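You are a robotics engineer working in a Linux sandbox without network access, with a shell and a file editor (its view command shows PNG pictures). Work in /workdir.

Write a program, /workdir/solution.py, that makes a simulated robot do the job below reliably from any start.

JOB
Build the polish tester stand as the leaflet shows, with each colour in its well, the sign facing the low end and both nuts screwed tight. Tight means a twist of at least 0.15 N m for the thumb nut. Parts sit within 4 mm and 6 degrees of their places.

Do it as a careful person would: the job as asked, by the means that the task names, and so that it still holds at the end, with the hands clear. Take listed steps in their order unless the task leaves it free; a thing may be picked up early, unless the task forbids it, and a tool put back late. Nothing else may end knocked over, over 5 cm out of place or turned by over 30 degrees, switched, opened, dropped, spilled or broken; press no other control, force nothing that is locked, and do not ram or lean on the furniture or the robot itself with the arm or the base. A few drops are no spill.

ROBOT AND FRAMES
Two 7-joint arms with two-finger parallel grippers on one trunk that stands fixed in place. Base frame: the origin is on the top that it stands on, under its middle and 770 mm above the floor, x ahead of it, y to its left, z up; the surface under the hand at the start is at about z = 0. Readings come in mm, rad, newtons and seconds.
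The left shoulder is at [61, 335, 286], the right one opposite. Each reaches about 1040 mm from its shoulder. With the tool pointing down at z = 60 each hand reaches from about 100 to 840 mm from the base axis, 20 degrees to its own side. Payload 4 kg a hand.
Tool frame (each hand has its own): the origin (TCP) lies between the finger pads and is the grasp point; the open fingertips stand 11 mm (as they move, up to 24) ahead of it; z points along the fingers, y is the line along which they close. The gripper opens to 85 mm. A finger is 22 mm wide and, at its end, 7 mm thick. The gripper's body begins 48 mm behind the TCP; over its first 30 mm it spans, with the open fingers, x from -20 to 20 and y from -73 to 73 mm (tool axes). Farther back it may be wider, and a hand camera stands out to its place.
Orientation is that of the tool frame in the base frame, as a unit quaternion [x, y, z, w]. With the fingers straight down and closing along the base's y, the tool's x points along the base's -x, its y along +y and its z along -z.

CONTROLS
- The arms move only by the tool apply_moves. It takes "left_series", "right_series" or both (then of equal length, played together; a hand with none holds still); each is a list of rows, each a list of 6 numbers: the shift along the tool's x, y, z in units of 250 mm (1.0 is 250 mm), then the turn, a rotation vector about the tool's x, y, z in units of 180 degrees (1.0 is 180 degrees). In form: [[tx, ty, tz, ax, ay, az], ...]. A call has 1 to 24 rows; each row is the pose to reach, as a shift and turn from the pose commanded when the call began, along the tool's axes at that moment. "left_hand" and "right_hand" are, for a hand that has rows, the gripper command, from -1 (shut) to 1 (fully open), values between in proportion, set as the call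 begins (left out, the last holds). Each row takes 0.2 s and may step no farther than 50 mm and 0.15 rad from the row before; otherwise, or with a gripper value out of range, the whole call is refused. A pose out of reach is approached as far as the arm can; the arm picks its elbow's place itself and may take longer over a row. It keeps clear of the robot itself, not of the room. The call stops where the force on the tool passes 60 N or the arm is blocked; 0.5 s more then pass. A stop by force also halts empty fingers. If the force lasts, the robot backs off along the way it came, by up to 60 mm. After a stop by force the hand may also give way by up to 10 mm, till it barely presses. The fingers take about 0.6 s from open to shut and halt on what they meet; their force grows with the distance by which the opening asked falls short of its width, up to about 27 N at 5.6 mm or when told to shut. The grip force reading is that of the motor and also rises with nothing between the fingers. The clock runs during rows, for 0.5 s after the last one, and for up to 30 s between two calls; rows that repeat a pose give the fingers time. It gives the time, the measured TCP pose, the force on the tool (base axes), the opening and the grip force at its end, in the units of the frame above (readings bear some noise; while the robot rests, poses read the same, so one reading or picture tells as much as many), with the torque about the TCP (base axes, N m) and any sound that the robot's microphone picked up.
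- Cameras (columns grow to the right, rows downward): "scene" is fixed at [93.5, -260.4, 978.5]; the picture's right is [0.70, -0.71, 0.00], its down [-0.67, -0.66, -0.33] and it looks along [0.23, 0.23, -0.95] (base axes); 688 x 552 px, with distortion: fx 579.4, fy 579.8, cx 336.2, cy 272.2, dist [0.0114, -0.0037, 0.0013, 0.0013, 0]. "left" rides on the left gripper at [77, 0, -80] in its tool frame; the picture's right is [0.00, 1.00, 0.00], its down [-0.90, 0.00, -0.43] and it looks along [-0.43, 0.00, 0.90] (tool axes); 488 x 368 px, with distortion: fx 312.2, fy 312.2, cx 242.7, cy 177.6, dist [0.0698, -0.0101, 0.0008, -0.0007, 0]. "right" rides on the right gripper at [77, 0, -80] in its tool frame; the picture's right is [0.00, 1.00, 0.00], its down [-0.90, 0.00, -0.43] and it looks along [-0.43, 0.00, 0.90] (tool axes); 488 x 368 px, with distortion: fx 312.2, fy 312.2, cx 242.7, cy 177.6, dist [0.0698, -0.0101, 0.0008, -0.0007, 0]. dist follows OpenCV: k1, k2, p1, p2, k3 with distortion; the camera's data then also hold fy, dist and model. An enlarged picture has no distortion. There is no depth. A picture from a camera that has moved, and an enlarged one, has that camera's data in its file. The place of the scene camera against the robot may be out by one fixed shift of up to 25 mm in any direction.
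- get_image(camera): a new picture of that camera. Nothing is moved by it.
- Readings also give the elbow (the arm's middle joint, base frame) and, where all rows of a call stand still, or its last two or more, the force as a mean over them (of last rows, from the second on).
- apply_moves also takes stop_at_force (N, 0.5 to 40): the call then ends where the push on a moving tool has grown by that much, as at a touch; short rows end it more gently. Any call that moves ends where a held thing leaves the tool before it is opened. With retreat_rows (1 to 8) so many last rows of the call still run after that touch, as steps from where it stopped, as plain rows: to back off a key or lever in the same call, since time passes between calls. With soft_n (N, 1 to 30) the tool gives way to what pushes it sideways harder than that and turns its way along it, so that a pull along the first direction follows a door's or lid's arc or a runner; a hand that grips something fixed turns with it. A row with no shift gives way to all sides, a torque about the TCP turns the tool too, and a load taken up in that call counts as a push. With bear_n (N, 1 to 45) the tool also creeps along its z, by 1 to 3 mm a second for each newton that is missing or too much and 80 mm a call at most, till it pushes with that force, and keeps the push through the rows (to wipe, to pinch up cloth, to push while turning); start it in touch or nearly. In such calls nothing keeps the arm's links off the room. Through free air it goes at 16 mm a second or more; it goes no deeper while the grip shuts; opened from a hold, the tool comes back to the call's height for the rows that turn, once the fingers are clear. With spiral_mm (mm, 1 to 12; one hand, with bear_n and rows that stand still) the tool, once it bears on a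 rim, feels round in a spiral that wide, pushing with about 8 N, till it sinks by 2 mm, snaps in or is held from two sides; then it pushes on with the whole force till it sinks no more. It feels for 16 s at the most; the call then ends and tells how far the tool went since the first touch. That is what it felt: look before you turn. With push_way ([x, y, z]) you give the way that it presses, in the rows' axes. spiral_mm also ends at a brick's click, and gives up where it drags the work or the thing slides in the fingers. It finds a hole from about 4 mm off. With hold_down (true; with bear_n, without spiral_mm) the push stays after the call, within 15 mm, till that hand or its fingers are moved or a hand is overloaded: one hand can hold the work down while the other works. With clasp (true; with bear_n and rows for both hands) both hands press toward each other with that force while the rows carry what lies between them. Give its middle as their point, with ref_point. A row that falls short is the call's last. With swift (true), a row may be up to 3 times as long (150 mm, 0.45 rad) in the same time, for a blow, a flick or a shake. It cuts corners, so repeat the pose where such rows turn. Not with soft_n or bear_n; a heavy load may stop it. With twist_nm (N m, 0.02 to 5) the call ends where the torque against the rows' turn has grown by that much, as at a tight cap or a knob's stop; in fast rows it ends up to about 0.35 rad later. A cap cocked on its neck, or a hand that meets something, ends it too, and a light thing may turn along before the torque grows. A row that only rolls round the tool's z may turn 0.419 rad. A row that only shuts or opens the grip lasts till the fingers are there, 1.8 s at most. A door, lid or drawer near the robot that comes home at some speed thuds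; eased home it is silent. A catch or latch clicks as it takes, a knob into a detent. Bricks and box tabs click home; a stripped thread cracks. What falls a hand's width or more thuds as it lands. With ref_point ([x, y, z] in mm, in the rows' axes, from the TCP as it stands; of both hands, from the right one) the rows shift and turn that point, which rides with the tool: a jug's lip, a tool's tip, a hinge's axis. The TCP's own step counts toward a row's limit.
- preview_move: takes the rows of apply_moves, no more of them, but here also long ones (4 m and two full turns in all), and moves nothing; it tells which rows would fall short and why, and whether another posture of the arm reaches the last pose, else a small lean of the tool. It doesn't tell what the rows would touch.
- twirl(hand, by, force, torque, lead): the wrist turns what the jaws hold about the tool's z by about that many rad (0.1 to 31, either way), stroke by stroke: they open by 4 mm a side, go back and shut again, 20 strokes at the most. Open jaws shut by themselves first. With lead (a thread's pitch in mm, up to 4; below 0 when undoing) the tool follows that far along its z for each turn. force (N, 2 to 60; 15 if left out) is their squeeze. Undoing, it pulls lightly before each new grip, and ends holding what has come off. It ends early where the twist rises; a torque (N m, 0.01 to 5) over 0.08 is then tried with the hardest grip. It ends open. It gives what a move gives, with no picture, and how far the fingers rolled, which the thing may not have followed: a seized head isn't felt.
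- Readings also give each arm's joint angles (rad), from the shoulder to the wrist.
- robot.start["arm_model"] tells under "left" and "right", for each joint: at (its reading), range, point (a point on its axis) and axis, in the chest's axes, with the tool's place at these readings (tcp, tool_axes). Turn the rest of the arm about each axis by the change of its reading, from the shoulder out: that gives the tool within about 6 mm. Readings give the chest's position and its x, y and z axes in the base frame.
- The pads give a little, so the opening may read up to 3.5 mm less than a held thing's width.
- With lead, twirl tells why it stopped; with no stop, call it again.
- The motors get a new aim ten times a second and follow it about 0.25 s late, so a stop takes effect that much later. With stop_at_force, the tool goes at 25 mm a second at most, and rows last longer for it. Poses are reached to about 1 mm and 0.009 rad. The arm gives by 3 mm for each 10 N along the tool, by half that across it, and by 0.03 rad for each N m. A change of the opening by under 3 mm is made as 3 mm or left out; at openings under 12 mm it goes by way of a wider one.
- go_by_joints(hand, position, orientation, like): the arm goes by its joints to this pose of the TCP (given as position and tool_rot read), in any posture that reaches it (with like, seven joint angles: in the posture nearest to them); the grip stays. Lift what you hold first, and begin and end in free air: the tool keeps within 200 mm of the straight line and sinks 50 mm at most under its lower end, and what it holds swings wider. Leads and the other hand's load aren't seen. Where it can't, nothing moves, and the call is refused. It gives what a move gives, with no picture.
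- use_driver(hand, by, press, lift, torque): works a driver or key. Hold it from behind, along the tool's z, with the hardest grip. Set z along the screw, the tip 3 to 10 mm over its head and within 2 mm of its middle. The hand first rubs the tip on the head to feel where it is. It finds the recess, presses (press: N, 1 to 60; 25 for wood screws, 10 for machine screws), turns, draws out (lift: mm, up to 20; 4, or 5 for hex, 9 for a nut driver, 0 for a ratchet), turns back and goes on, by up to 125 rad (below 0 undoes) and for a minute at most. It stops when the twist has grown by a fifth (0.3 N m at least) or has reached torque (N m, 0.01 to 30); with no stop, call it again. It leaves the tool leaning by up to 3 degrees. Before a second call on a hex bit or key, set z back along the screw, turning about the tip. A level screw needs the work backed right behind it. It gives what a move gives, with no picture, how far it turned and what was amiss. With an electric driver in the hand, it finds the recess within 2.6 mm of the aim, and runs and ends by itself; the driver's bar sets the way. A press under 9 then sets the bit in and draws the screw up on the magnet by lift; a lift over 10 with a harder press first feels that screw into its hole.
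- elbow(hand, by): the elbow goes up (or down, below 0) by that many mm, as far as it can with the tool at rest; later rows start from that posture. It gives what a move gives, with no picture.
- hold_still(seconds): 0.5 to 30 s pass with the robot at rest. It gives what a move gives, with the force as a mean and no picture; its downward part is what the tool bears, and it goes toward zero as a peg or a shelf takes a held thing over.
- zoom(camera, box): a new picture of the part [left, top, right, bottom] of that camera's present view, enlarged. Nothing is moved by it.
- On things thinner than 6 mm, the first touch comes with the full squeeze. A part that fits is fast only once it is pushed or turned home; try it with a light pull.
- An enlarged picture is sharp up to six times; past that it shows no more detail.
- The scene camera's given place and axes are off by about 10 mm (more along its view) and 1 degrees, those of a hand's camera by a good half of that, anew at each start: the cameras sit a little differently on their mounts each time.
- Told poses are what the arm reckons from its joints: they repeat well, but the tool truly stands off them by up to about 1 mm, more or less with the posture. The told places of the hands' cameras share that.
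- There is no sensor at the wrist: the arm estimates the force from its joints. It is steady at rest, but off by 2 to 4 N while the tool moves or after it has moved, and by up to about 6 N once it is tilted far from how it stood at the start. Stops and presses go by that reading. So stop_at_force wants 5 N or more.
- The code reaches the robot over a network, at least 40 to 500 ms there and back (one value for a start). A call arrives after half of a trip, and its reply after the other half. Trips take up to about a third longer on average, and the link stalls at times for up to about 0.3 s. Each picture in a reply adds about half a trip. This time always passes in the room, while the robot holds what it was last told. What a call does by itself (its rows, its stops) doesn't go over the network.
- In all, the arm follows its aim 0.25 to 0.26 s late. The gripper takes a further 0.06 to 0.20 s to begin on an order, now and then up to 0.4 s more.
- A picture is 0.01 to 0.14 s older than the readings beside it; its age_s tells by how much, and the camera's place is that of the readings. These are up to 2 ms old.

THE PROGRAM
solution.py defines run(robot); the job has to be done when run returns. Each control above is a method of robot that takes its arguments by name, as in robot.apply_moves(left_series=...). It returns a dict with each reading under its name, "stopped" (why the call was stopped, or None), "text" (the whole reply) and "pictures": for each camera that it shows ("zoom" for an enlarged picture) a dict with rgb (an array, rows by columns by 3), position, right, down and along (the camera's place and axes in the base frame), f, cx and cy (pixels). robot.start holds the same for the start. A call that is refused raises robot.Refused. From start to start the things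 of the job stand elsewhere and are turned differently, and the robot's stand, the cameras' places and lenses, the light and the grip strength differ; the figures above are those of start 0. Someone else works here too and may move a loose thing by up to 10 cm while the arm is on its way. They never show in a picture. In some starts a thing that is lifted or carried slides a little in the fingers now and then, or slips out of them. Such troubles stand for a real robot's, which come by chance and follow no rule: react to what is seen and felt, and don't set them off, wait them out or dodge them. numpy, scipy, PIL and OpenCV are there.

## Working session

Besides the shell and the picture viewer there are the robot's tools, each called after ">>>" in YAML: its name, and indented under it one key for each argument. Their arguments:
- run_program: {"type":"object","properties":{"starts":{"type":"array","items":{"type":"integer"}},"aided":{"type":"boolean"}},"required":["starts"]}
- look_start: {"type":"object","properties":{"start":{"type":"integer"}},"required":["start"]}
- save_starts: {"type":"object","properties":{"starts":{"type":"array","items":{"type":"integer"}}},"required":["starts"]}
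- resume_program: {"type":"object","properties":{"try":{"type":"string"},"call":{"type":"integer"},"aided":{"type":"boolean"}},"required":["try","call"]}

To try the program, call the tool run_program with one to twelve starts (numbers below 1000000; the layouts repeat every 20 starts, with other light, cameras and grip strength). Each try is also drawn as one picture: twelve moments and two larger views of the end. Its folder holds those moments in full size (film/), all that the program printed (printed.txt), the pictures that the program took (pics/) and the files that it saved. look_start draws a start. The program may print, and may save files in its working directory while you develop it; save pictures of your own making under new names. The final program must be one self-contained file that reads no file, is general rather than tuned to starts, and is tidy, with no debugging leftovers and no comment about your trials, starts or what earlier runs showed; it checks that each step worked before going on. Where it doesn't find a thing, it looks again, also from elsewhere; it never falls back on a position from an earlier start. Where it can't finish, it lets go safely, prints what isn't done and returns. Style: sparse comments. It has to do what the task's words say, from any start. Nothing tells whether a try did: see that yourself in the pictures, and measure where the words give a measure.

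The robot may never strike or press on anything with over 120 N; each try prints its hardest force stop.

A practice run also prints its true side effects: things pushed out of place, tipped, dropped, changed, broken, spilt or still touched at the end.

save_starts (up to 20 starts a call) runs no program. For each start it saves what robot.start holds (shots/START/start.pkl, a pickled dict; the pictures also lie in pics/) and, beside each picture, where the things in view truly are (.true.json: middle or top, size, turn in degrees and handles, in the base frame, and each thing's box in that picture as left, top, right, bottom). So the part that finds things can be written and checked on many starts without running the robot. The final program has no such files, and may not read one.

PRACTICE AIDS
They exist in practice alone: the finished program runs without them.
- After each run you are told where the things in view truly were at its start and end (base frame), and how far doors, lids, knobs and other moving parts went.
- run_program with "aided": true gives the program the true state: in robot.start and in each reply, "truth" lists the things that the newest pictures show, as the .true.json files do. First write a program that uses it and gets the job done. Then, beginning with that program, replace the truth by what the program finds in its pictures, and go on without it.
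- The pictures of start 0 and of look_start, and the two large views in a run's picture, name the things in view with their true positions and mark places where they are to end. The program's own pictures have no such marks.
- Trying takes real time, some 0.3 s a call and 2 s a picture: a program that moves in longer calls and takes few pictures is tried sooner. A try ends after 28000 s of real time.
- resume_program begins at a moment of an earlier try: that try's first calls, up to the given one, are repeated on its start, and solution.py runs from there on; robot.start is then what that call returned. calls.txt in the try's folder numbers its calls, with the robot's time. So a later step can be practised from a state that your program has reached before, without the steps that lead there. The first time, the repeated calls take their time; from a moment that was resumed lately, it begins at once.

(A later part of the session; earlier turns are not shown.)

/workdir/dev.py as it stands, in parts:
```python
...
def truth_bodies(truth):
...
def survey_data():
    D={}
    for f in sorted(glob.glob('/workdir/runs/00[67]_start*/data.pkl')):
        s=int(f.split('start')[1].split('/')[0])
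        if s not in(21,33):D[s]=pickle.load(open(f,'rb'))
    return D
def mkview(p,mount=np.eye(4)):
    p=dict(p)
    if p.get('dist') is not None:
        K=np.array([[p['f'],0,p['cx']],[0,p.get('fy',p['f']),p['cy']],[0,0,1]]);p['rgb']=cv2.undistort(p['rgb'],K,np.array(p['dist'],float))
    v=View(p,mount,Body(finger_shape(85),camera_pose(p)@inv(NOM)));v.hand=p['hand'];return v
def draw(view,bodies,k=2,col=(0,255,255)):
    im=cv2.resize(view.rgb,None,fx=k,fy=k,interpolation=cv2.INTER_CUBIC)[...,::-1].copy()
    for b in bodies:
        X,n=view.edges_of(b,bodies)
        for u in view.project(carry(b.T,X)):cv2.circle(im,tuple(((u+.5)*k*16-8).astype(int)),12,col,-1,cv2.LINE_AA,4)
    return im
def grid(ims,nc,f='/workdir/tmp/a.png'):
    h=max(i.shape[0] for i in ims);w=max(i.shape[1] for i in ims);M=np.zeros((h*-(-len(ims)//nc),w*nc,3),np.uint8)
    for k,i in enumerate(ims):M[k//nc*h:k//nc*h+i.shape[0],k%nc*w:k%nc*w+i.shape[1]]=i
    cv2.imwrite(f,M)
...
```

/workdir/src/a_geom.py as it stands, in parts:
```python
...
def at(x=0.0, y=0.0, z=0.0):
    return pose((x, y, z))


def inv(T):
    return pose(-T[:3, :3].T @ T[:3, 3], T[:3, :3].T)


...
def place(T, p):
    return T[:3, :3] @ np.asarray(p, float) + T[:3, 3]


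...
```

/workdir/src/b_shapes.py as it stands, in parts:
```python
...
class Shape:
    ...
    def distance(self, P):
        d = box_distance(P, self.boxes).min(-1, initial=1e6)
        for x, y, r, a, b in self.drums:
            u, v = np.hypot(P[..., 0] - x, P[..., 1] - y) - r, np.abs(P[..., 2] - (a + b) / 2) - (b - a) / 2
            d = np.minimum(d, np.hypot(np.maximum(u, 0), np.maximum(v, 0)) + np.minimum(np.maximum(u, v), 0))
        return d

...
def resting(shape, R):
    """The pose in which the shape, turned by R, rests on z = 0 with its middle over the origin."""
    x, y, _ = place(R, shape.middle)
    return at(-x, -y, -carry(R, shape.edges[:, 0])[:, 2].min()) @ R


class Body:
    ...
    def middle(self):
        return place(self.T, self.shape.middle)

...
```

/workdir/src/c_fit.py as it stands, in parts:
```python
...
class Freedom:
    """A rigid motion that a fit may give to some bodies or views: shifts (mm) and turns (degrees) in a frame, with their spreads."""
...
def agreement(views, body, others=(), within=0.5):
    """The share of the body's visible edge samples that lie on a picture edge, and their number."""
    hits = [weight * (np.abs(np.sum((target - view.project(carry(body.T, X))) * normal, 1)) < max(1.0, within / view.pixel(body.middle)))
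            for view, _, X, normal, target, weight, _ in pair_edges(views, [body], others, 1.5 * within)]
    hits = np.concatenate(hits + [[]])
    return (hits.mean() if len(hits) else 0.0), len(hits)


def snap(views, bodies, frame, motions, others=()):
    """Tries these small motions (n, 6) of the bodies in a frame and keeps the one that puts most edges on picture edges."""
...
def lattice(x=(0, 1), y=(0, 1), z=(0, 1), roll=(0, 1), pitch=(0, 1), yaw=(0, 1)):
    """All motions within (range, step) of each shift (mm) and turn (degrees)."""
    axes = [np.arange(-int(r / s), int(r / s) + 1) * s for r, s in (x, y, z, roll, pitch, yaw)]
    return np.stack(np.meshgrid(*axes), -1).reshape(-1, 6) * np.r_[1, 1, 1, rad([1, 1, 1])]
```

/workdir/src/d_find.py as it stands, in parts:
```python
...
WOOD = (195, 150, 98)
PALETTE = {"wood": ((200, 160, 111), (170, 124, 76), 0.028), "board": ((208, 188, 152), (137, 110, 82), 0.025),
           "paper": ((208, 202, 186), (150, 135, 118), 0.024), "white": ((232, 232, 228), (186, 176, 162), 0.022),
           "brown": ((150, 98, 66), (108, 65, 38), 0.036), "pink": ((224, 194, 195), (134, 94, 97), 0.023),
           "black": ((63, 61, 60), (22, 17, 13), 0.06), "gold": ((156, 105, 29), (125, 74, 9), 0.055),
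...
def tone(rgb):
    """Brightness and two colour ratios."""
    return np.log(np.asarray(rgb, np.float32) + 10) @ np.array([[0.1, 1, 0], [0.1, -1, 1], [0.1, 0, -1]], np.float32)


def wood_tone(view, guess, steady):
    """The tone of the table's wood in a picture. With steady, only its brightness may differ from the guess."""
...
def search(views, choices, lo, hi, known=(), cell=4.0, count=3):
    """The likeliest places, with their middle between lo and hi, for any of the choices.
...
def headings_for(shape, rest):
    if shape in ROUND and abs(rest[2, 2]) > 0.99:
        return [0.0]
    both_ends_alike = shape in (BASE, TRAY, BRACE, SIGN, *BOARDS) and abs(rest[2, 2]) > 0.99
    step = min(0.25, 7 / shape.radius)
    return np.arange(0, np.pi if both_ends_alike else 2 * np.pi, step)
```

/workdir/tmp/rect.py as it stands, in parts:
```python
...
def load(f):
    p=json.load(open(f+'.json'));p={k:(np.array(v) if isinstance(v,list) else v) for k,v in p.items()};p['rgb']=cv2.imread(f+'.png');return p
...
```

View /workdir/tmp/a.png

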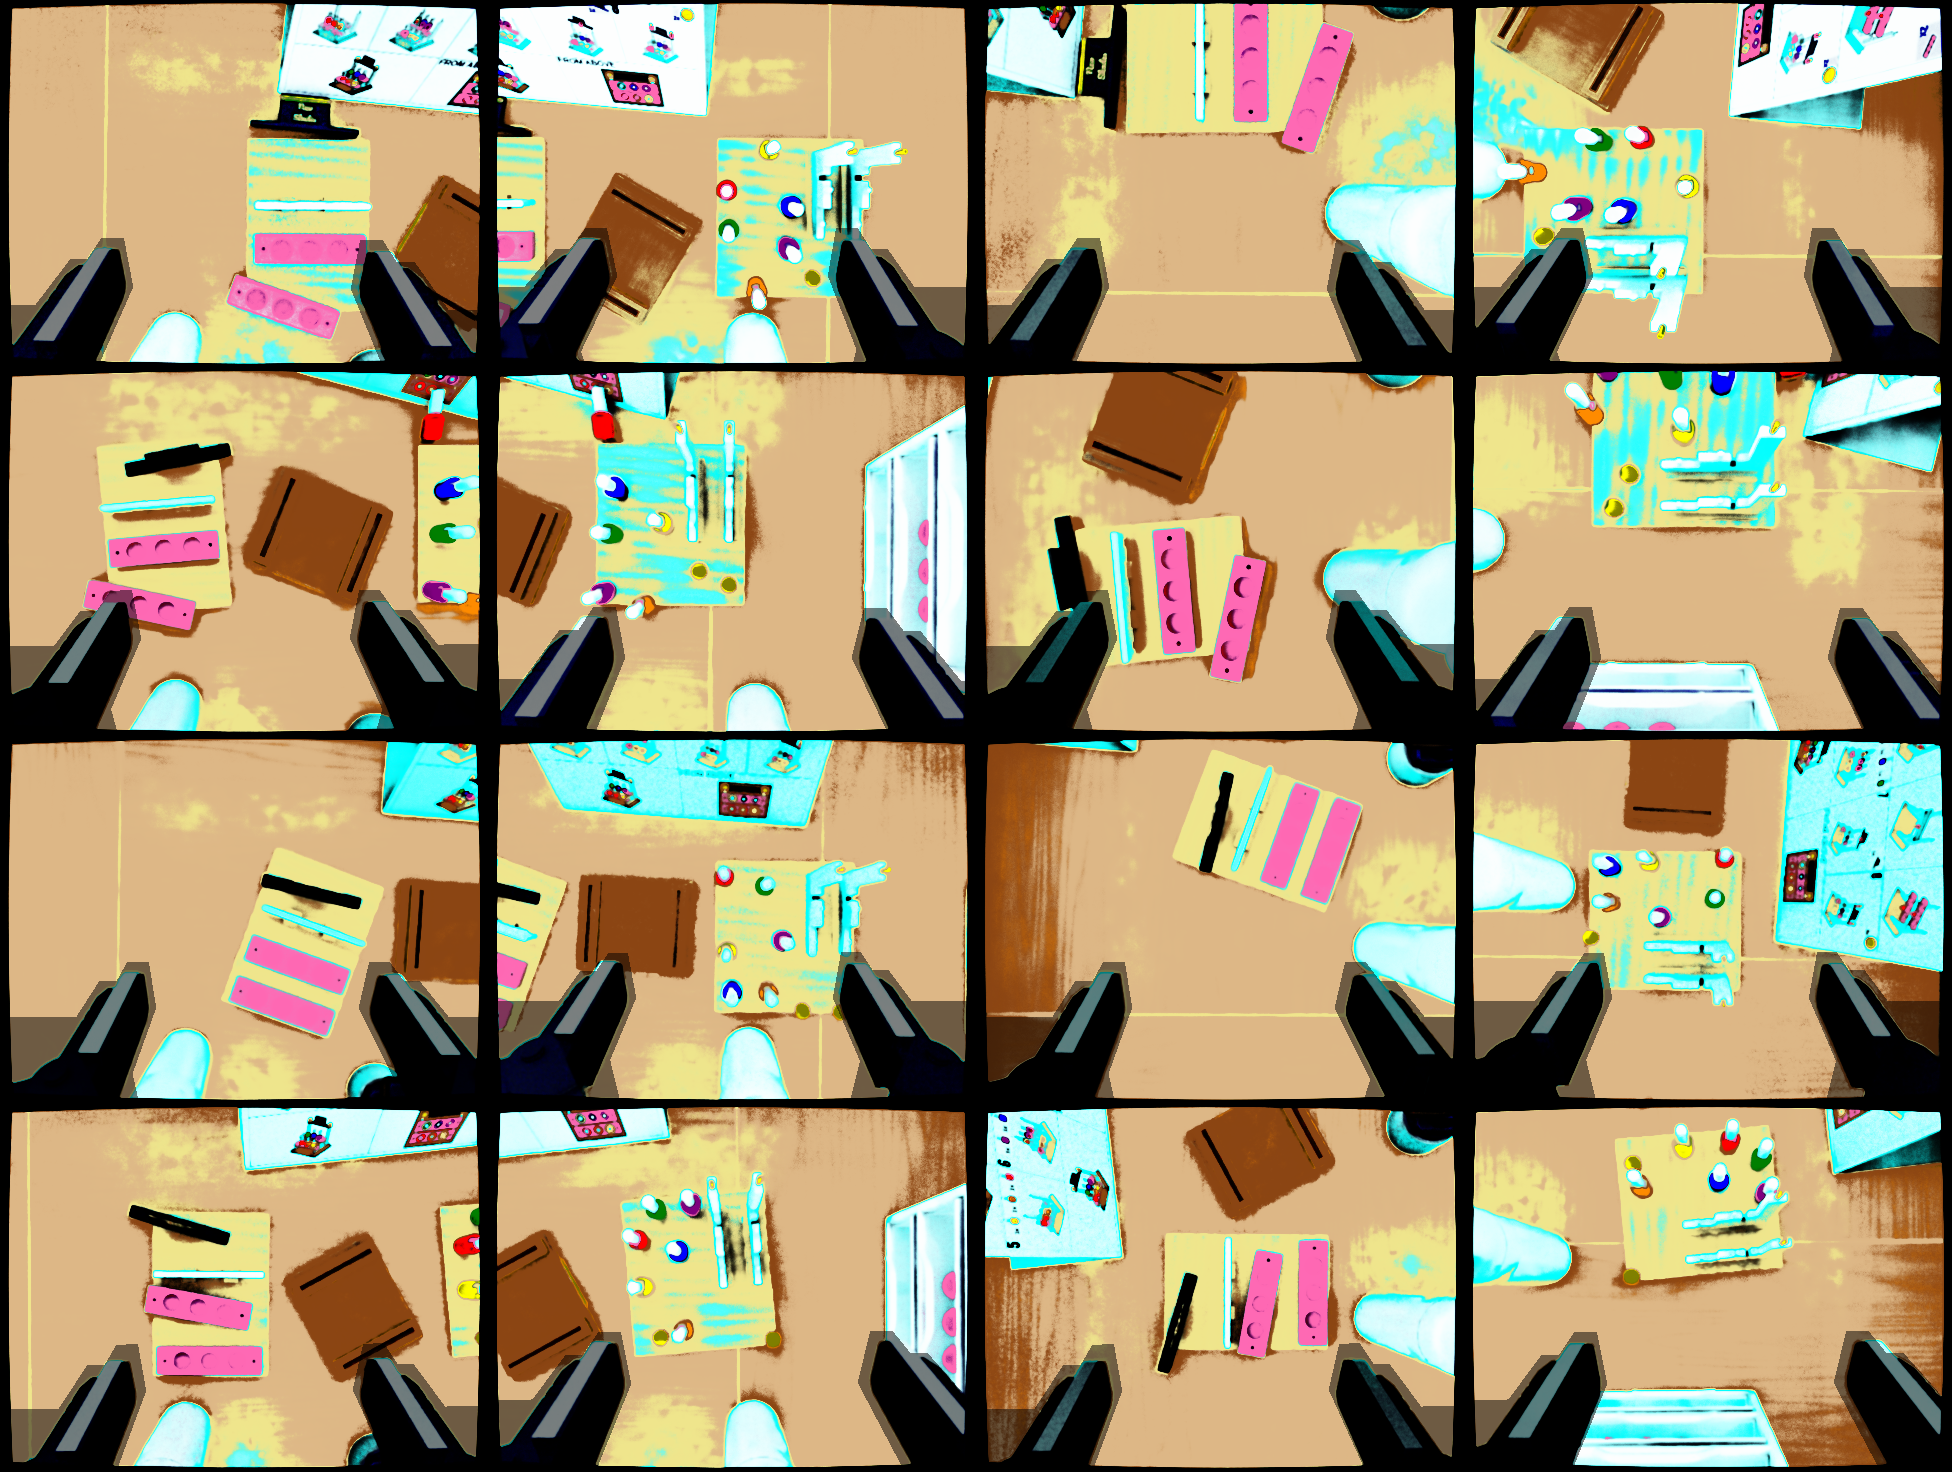

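```bash
cd /workdir; python - <<'E'
s=open('src/d_find.py').read()
s=s.replace('''PALETTE = {"wood": ((200, 160, 111), (170, 124, 76), 0.028), "board": ((208, 188, 152), (137, 110, 82), 0.025),
           "paper": ((208, 202, 186), (150, 135, 118), 0.024), "white": ((232, 232, 228), (186, 176, 162), 0.022),
''','''PALETTE = {"wood": ((200, 160, 111), (170, 124, 76), 0.028), "board": ((206, 187, 152), (137, 112, 84), 0.028),
           "white": ((232, 230, 225), (180, 171, 157), 0.028),
''')
open('src/d_find.py','w').write(s)
E
cat > src/e_scene.py <<'E'


# ---------------------------------------------------------------- what stands where

COLOURS = (("red", "orange", "yellow"), ("green", "blue", "purple"))     # the rows, left to right as seen from the gold strip
TABLE_LO, TABLE_HI = np.array([40.0, -640.0]), np.array([640.0, 620.0])


class Scene:
    def __init__(self):
        self.base = Body(BASE, None, "brown", "base")
        self.leaflet = Body(LEAFLET, None, "white", "leaflet")
        self.boards = [Body(shape, None, "board", "board") for shape in BOARDS]
        self.parts = [Body(TRAY, None, "pink", "tray") for _ in range(2)] + [Body(SIGN, None, "black", "sign")]
        self.parts += [Body(BOTTLE, None, c, c + " tester") for row in COLOURS for c in row]
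        self.parts += [Body(SIDE, None, "white", "side") for _ in range(2)] + [Body(BRACE, None, "white", "brace")]
        self.parts += [Body(NUT, None, "gold", "nut") for _ in range(2)]
        self.stand = [self.base]
        self.racks = []

    def known(self, *but):
        """The things above board height whose places are known."""
        return [b for b in [self.base, self.leaflet, *self.parts] if b.T is not None and b not in but]

    def ground(self, p):
        """The height of the top under point p."""
        on_board = any(b.T is not None and b.shape.distance(place(inv(b.T), [p[0], p[1], 4])) < -1 for b in self.boards)
        return BOARD_Z if on_board else 0.0

    def settle(self, body, views, others, slack=5.0):
        """Fits a body that lies about where it is thought to. Returns how well its edges agree."""
        level = abs(body.T[2, 2]) > 0.95
        if body.shape is SIDE and level:
            snap(views, [body], body.T, lattice((slack, 1), (slack, 1.5), pitch=(10, 1), yaw=(2, 2)), others)
            freedom = Freedom([body], body.T.copy(), (4, 4, 0.7), (0.5, 3, 3))
        else:
            spin = (0, 1) if level and body.shape in ROUND else (min(9, 350 / body.shape.radius), 70 / body.shape.radius)
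            snap(views, [body], body.frame, lattice((slack, 1), (slack, 1), yaw=spin), others)
            freedom = Freedom([body], body.frame, (4, 4, 1 if level else 3), (1, 1, 4) if level else 6)
        fit(views, [body], [freedom], others, (2, 1, 0.5))
        share, count = agreement(views, body, others)
        return share * count / (count + 10)

    def locate(self, body, views, lo=TABLE_LO, hi=TABLE_HI, rests=None, cell=4.0):
        """Looks for a body between lo and hi. Returns how sure the find is, from 0 to 1; body.T is set only by a good one."""
        shape, others = body.shape, self.known(body)
        poses = [resting(shape, R) for R in rests or RESTS.get(shape, [UPRIGHT])]
        lift = 0 if body in (self.base, self.leaflet, *self.boards) else BOARD_Z / 2
        choices = [([Body(shape, at(z=lift) @ T, body.colour)], headings_for(shape, T)) for T in poses]
        found, best, sure = search(views, choices, lo, hi, others, cell), None, 0.0
        for score, k, motion in found:
            if score > max(0.7 * found[0][0], 0.15):
                trial = Body(shape, at(z=self.ground(motion[:3, 3]) if lift else 0) @ motion @ poses[k])
                fitting = self.settle(trial, views, others)
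                print('   ',body.name,k,'%.2f %.2f'%(score,fitting),trial.middle.round())
                if np.sqrt(score * fitting) > sure:
                    best, sure = trial.T, np.sqrt(score * fitting)
        if sure > 0.33:
            body.T = best
        return sure
E
cat > tmp/t2.py <<'E'
exec(open('dev.py').read())
D=survey_data();M=pickle.load(open('tmp/mounts.pkl','rb'));ims=[]
import builtins
for s in map(int,sys.argv[1:]) if sys.argv[1:] else D:
    V=[mkview(p,M[s][p['hand']]) for p in D[s][0][:4]];TB=truth_bodies(D[s][1][:4])
    for v in V:v.wood=wood_tone(v,tone(WOOD),False)
    sc=Scene();t=time.time();out=[]
    if not sys.argv[1:]:print=lambda *a:None
    for b in [sc.base,sc.leaflet,*sc.boards,*sc.parts]:
        t1=time.time()
        q=sc.locate(b,V,*(([400,-450],[850,350]) if b is sc.leaflet else (TABLE_LO,TABLE_HI)),cell=4 if b.shape.radius<150 else 6)
        c=[x for x in TB if x.shape is b.shape and (b.shape is not BOTTLE or b.colour in x.name)]
        e=min([np.linalg.norm(x.middle-b.middle) for x in c],default=-1) if b.T is not None else 999
        out.append('%s %.2f%s'%(b.name[:3],q,'' if e<2.5 else '!%d'%e))
    builtins.print(s,'%.1fs'%(time.time()-t),*out)
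    ims+=[draw(v,sc.known()+[b for b in sc.boards if b.T is not None],1.3) for v in V[:2]+V[3:]]
grid(ims[:9],3)
E
python tmp/t2.py 6 16 35 | cut -c1-250
```

```text
    base 0 0.63 0.68 [ 219. -130.   16.]
    base 0 0.54 0.21 [ 243. -131.   14.]
    base 0 0.53 0.29 [ 223. -112.   15.]
    leaflet 0 0.70 0.30 [525. -67. 132.]
    leaflet 0 0.63 0.33 [525.  -8. 133.]
    leaflet 0 0.63 0.24 [523. -36. 135.]
    board 0 0.62 0.58 [256. 114.   4.]
    board 0 0.58 0.31 [ 266. -376.    3.]
    board 0 0.54 0.43 [300. 112.   2.]
    board 0 0.57 0.18 [ 258. -363.    4.]
    board 0 0.54 0.79 [ 264. -390.    5.]
    board 0 0.51 0.19 [341. 101.   3.]
    tray 0 0.81 0.76 [218. 112.  17.]
    tray 0 0.81 0.74 [125. 154.  17.]
    tray 2 0.68 0.52 [218. 140.  16.]
    tray 0 0.81 0.74 [125. 154.  17.]
    tray 0 0.67 0.34 [131. 182.   9.]
    tray 0 0.64 0.35 [111. 123.   9.]
    sign 1 0.71 0.78 [435. 120.   7.]
    sign 0 0.67 0.37 [407. 123.  29.]
    sign 0 0.63 0.38 [406.  99.  28.]
    red tester 0 0.64 0.67 [ 310. -287.   45.]
    red tester 1 0.52 0.17 [527.   6.  15.]
    red tester 1 0.51 0.39 [464. 152.  13.]
    orange tester 0 0.68 0.62 [ 151. -334.   45.]
    orange tester 2 0.60 0.24 [ 124. -333.   27.]
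    orange tester 2 0.57 0.28 [ 159. -308.   33.]
    yellow tester 0 0.67 0.57 [ 374. -353.   44.]
    yellow tester 2 0.53 0.27 [ 117. -327.   27.]
    yellow tester 1 0.52 0.17 [527.   6.  15.]
    green tester 0 0.71 0.61 [ 248. -289.   45.]
    green tester 1 0.54 0.32 [ 225. -282.   25.]
    green tester 2 0.53 0.27 [ 117. -327.   27.]
    blue tester 0 0.73 0.68 [ 284. -388.   44.]
    blue tester 2 0.54 0.39 [ 285. -411.   35.]
    blue tester 2 0.53 0.27 [ 117. -327.   27.]
    purple tester 0 0.73 0.67 [ 218. -384.   45.]
    purple tester 2 0.53 0.27 [ 117. -327.   27.]
    purple tester 1 0.52 0.17 [527.   6.  15.]
    side 0 0.77 0.34 [285. 129.  92.]
    side 0 0.76 0.37 [285. 106.  92.]
    side 0 0.70 0.68 [ 304. -431.   92.]
    side 0 0.77 0.34 [285. 129.  92.]
    side 0 0.76 0.37 [285. 106.  92.]
    side 0 0.70 0.37 [286.  84.  92.]
    brace 0 0.69 0.51 [447. -70.  17.]
    brace 0 0.67 0.51 [444. -99.  17.]
    brace 0 0.67 0.47 [449. -36.  17.]
    nut 1 0.86 0.49 [ 167. -424.   21.]
    nut 2 0.19 0.54 [ 166. -426.   18.]
    nut 0 0.18 0.46 [ 371. -353.   18.]
    nut 2 0.18 0.16 [ 306. -295.   18.]
6 5.7s bas 0.65!9 lea 0.46 boa 0.60 boa 0.65 tra 0.79 tra 0.77 sig 0.74!3 red 0.65 ora 0.65!2 yel 0.61 gre 0.66 blu 0.70 pur 0.70 sid 0.69 sid 0.53!536 bra 0.59!243 nut 0.65!4 nut 0.32!999
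    base 0 0.70 0.25 [335.  80.  12.]
    base 0 0.68 0.24 [351. 115.  14.]
    base 0 0.58 0.65 [352.  93.  18.]
    leaflet 0 0.38 0.22 [ 544. -172.  130.]
    leaflet 0 0.38 0.21 [ 555. -190.  134.]
    leaflet 0 0.38 0.17 [ 505. -199.  132.]
    board 0 0.50 0.15 [ 339. -179.    4.]
    board 0 0.50 0.15 [ 342. -209.    4.]
    board 0 0.48 0.18 [ 342. -159.    3.]
    board 0 0.51 0.21 [ 371. -193.    4.]
    board 0 0.50 0.24 [ 353. -196.    3.]
    board 0 0.49 0.20 [471. 360.   4.]
    tray 2 0.87 0.67 [324. 346.  10.]
    tray 2 0.85 0.65 [232. 386.  10.]
    tray 0 0.70 0.32 [239. 417.   8.]
    tray 2 0.85 0.65 [232. 386.  10.]
    tray 0 0.70 0.32 [239. 417.   8.]
    tray 0 0.64 0.40 [229. 370.   9.]
    sign 0 0.80 0.60 [472. 325.  30.]
    sign 0 0.72 0.33 [476. 308.  29.]
    sign 0 0.71 0.37 [465. 352.  28.]
    red tester 2 0.77 0.63 [537. -86.  29.]
    orange tester 0 0.56 0.50 [ 237. -151.   45.]
    orange tester 1 0.56 0.20 [ 244. -187.   24.]
    orange tester 1 0.52 0.23 [ 230. -517.   17.]
    yellow tester 0 0.65 0.56 [ 367. -181.   45.]
    yellow tester 1 0.54 0.18 [ 291. -222.   21.]
    yellow tester 1 0.52 0.15 [ 258. -269.   21.]
    green tester 0 0.73 0.58 [ 348. -101.   47.]
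    green tester 1 0.52 0.23 [ 230. -517.   17.]
    green tester 1 0.51 0.06 [ 223. -544.   15.]
    blue tester 1 0.66 0.26 [ 424. -127.   22.]
    blue tester 0 0.57 0.56 [ 420. -108.   44.]
    blue tester 1 0.52 0.23 [ 230. -517.   17.]
    purple tester 0 0.66 0.54 [257. -90.  46.]
    purple tester 1 0.52 0.23 [ 230. -517.   17.]
    purple tester 1 0.51 0.06 [ 223. -544.   15.]
    side 0 0.71 0.56 [ 406. -230.   94.]
    side 0 0.69 0.50 [ 399. -285.   93.]
    side 1 0.67 0.21 [ 498. -586.    5.]
    side 0 0.69 0.50 [ 399. -285.   93.]
    side 1 0.67 0.21 [ 498. -586.    5.]
    side 2 0.66 0.32 [ 526. -605.    6.]
    brace 0 0.71 0.77 [395. 352.  20.]
    brace 1 0.67 0.61 [ 385. -524.    7.]
    brace 1 0.66 0.65 [ 329. -522.   10.]
    nut 1 0.73 0.41 [ 271. -287.   21.]
    nut 1 0.72 0.45 [ 293. -239.   21.]
    nut 1 0.73 0.41 [ 271. -287.   21.]
16 5.5s bas 0.62!8 lea 0.29!999 boa 0.29!999 boa 0.35 tra 0.76!6 tra 0.74!6 sig 0.70!7 red 0.70!3 ora 0.53 yel 0.60 gre 0.65!2 blu 0.57 pur 0.59 sid 0.63 sid 0.58!6 bra 0.74!6 nut 0.57!4 nut 0.55!4
    base 0 0.75 0.58 [ 284. -129.   12.]
    base 0 0.70 0.22 [ 280. -152.   16.]
    base 0 0.65 0.24 [ 282. -112.   13.]
    leaflet 0 0.58 0.21 [ 516. -141.  133.]
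    leaflet 0 0.56 0.15 [ 519. -239.  132.]
    leaflet 0 0.56 0.17 [ 532. -282.  132.]
    board 0 0.66 0.32 [ 274. -408.    5.]
    board 0 0.63 0.20 [ 280. -387.    4.]
    board 0 0.62 0.19 [ 254. -388.    4.]
    board 0 0.68 0.46 [ 265. -362.    6.]
    board 0 0.61 0.33 [ 306. -389.    5.]
    board 0 0.61 0.44 [ 253. -398.    3.]
    tray 0 0.91 0.67 [150. 166.   9.]
    tray 0 0.87 0.60 [222. 140.   9.]
    tray 0 0.74 0.36 [160. 194.   9.]
    tray 0 0.87 0.60 [222. 140.   9.]
    tray 0 0.74 0.37 [229. 163.   8.]
    tray 0 0.65 0.42 [216. 123.   9.]
    sign 0 0.85 0.60 [347. 116.  27.]
    sign 0 0.82 0.51 [352. 138.  27.]
    sign 0 0.79 0.46 [340.  84.  26.]
    red tester 0 0.64 0.66 [ 367. -285.   44.]
    red tester 2 0.52 0.23 [506. -83.  27.]
    red tester 2 0.51 0.14 [500. -70.  25.]
    orange tester 0 0.54 0.62 [ 174. -358.   45.]
    orange tester 1 0.50 0.32 [ 544. -335.   16.]
    orange tester 1 0.50 0.24 [513. -67.  16.]
    yellow tester 0 0.60 0.48 [ 242. -288.   37.]
    yellow tester 2 0.51 0.16 [ 594. -421.   26.]
    yellow tester 1 0.50 0.32 [ 544. -335.   16.]
    green tester 0 0.71 0.62 [ 351. -351.   44.]
    green tester 1 0.50 0.33 [ 544. -335.   16.]
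    blue tester 0 0.71 0.63 [ 173. -297.   37.]
    blue tester 3 0.51 0.39 [ 638. -132.   33.]
    blue tester 1 0.50 0.33 [ 544. -335.   16.]
    purple tester 0 0.68 0.54 [ 260. -382.   44.]
    purple tester 1 0.50 0.33 [ 544. -335.   16.]
    purple tester 1 0.50 0.22 [ 604. -347.   15.]
    side 0 0.83 0.44 [292. 126.  84.]
    side 0 0.77 0.44 [286. 108.  84.]
    side 0 0.73 0.60 [ 304. -430.   93.]
    side 0 0.83 0.44 [292. 126.  84.]
    side 0 0.77 0.44 [286. 108.  84.]
    side 0 0.71 0.42 [304. 158.  84.]
    brace 0 0.64 0.46 [ 472. -192.   17.]
    brace 1 0.63 0.27 [ 542. -434.    5.]
    brace 0 0.61 0.23 [ 478. -141.   18.]
    nut 1 0.81 0.47 [ 140. -417.   21.]
    nut 1 0.51 0.59 [ 141. -479.   20.]
35 5.6s bas 0.66!4 lea 0.35 boa 0.46 boa 0.56 tra 0.78!7 tra 0.72!6 sig 0.71!9 red 0.65 ora 0.58!2 yel 0.54!7 gre 0.66 blu 0.67!7 pur 0.61 sid 0.66 sid 0.60!556 bra 0.54!360 nut 0.62!4 nut 0.55!5
```

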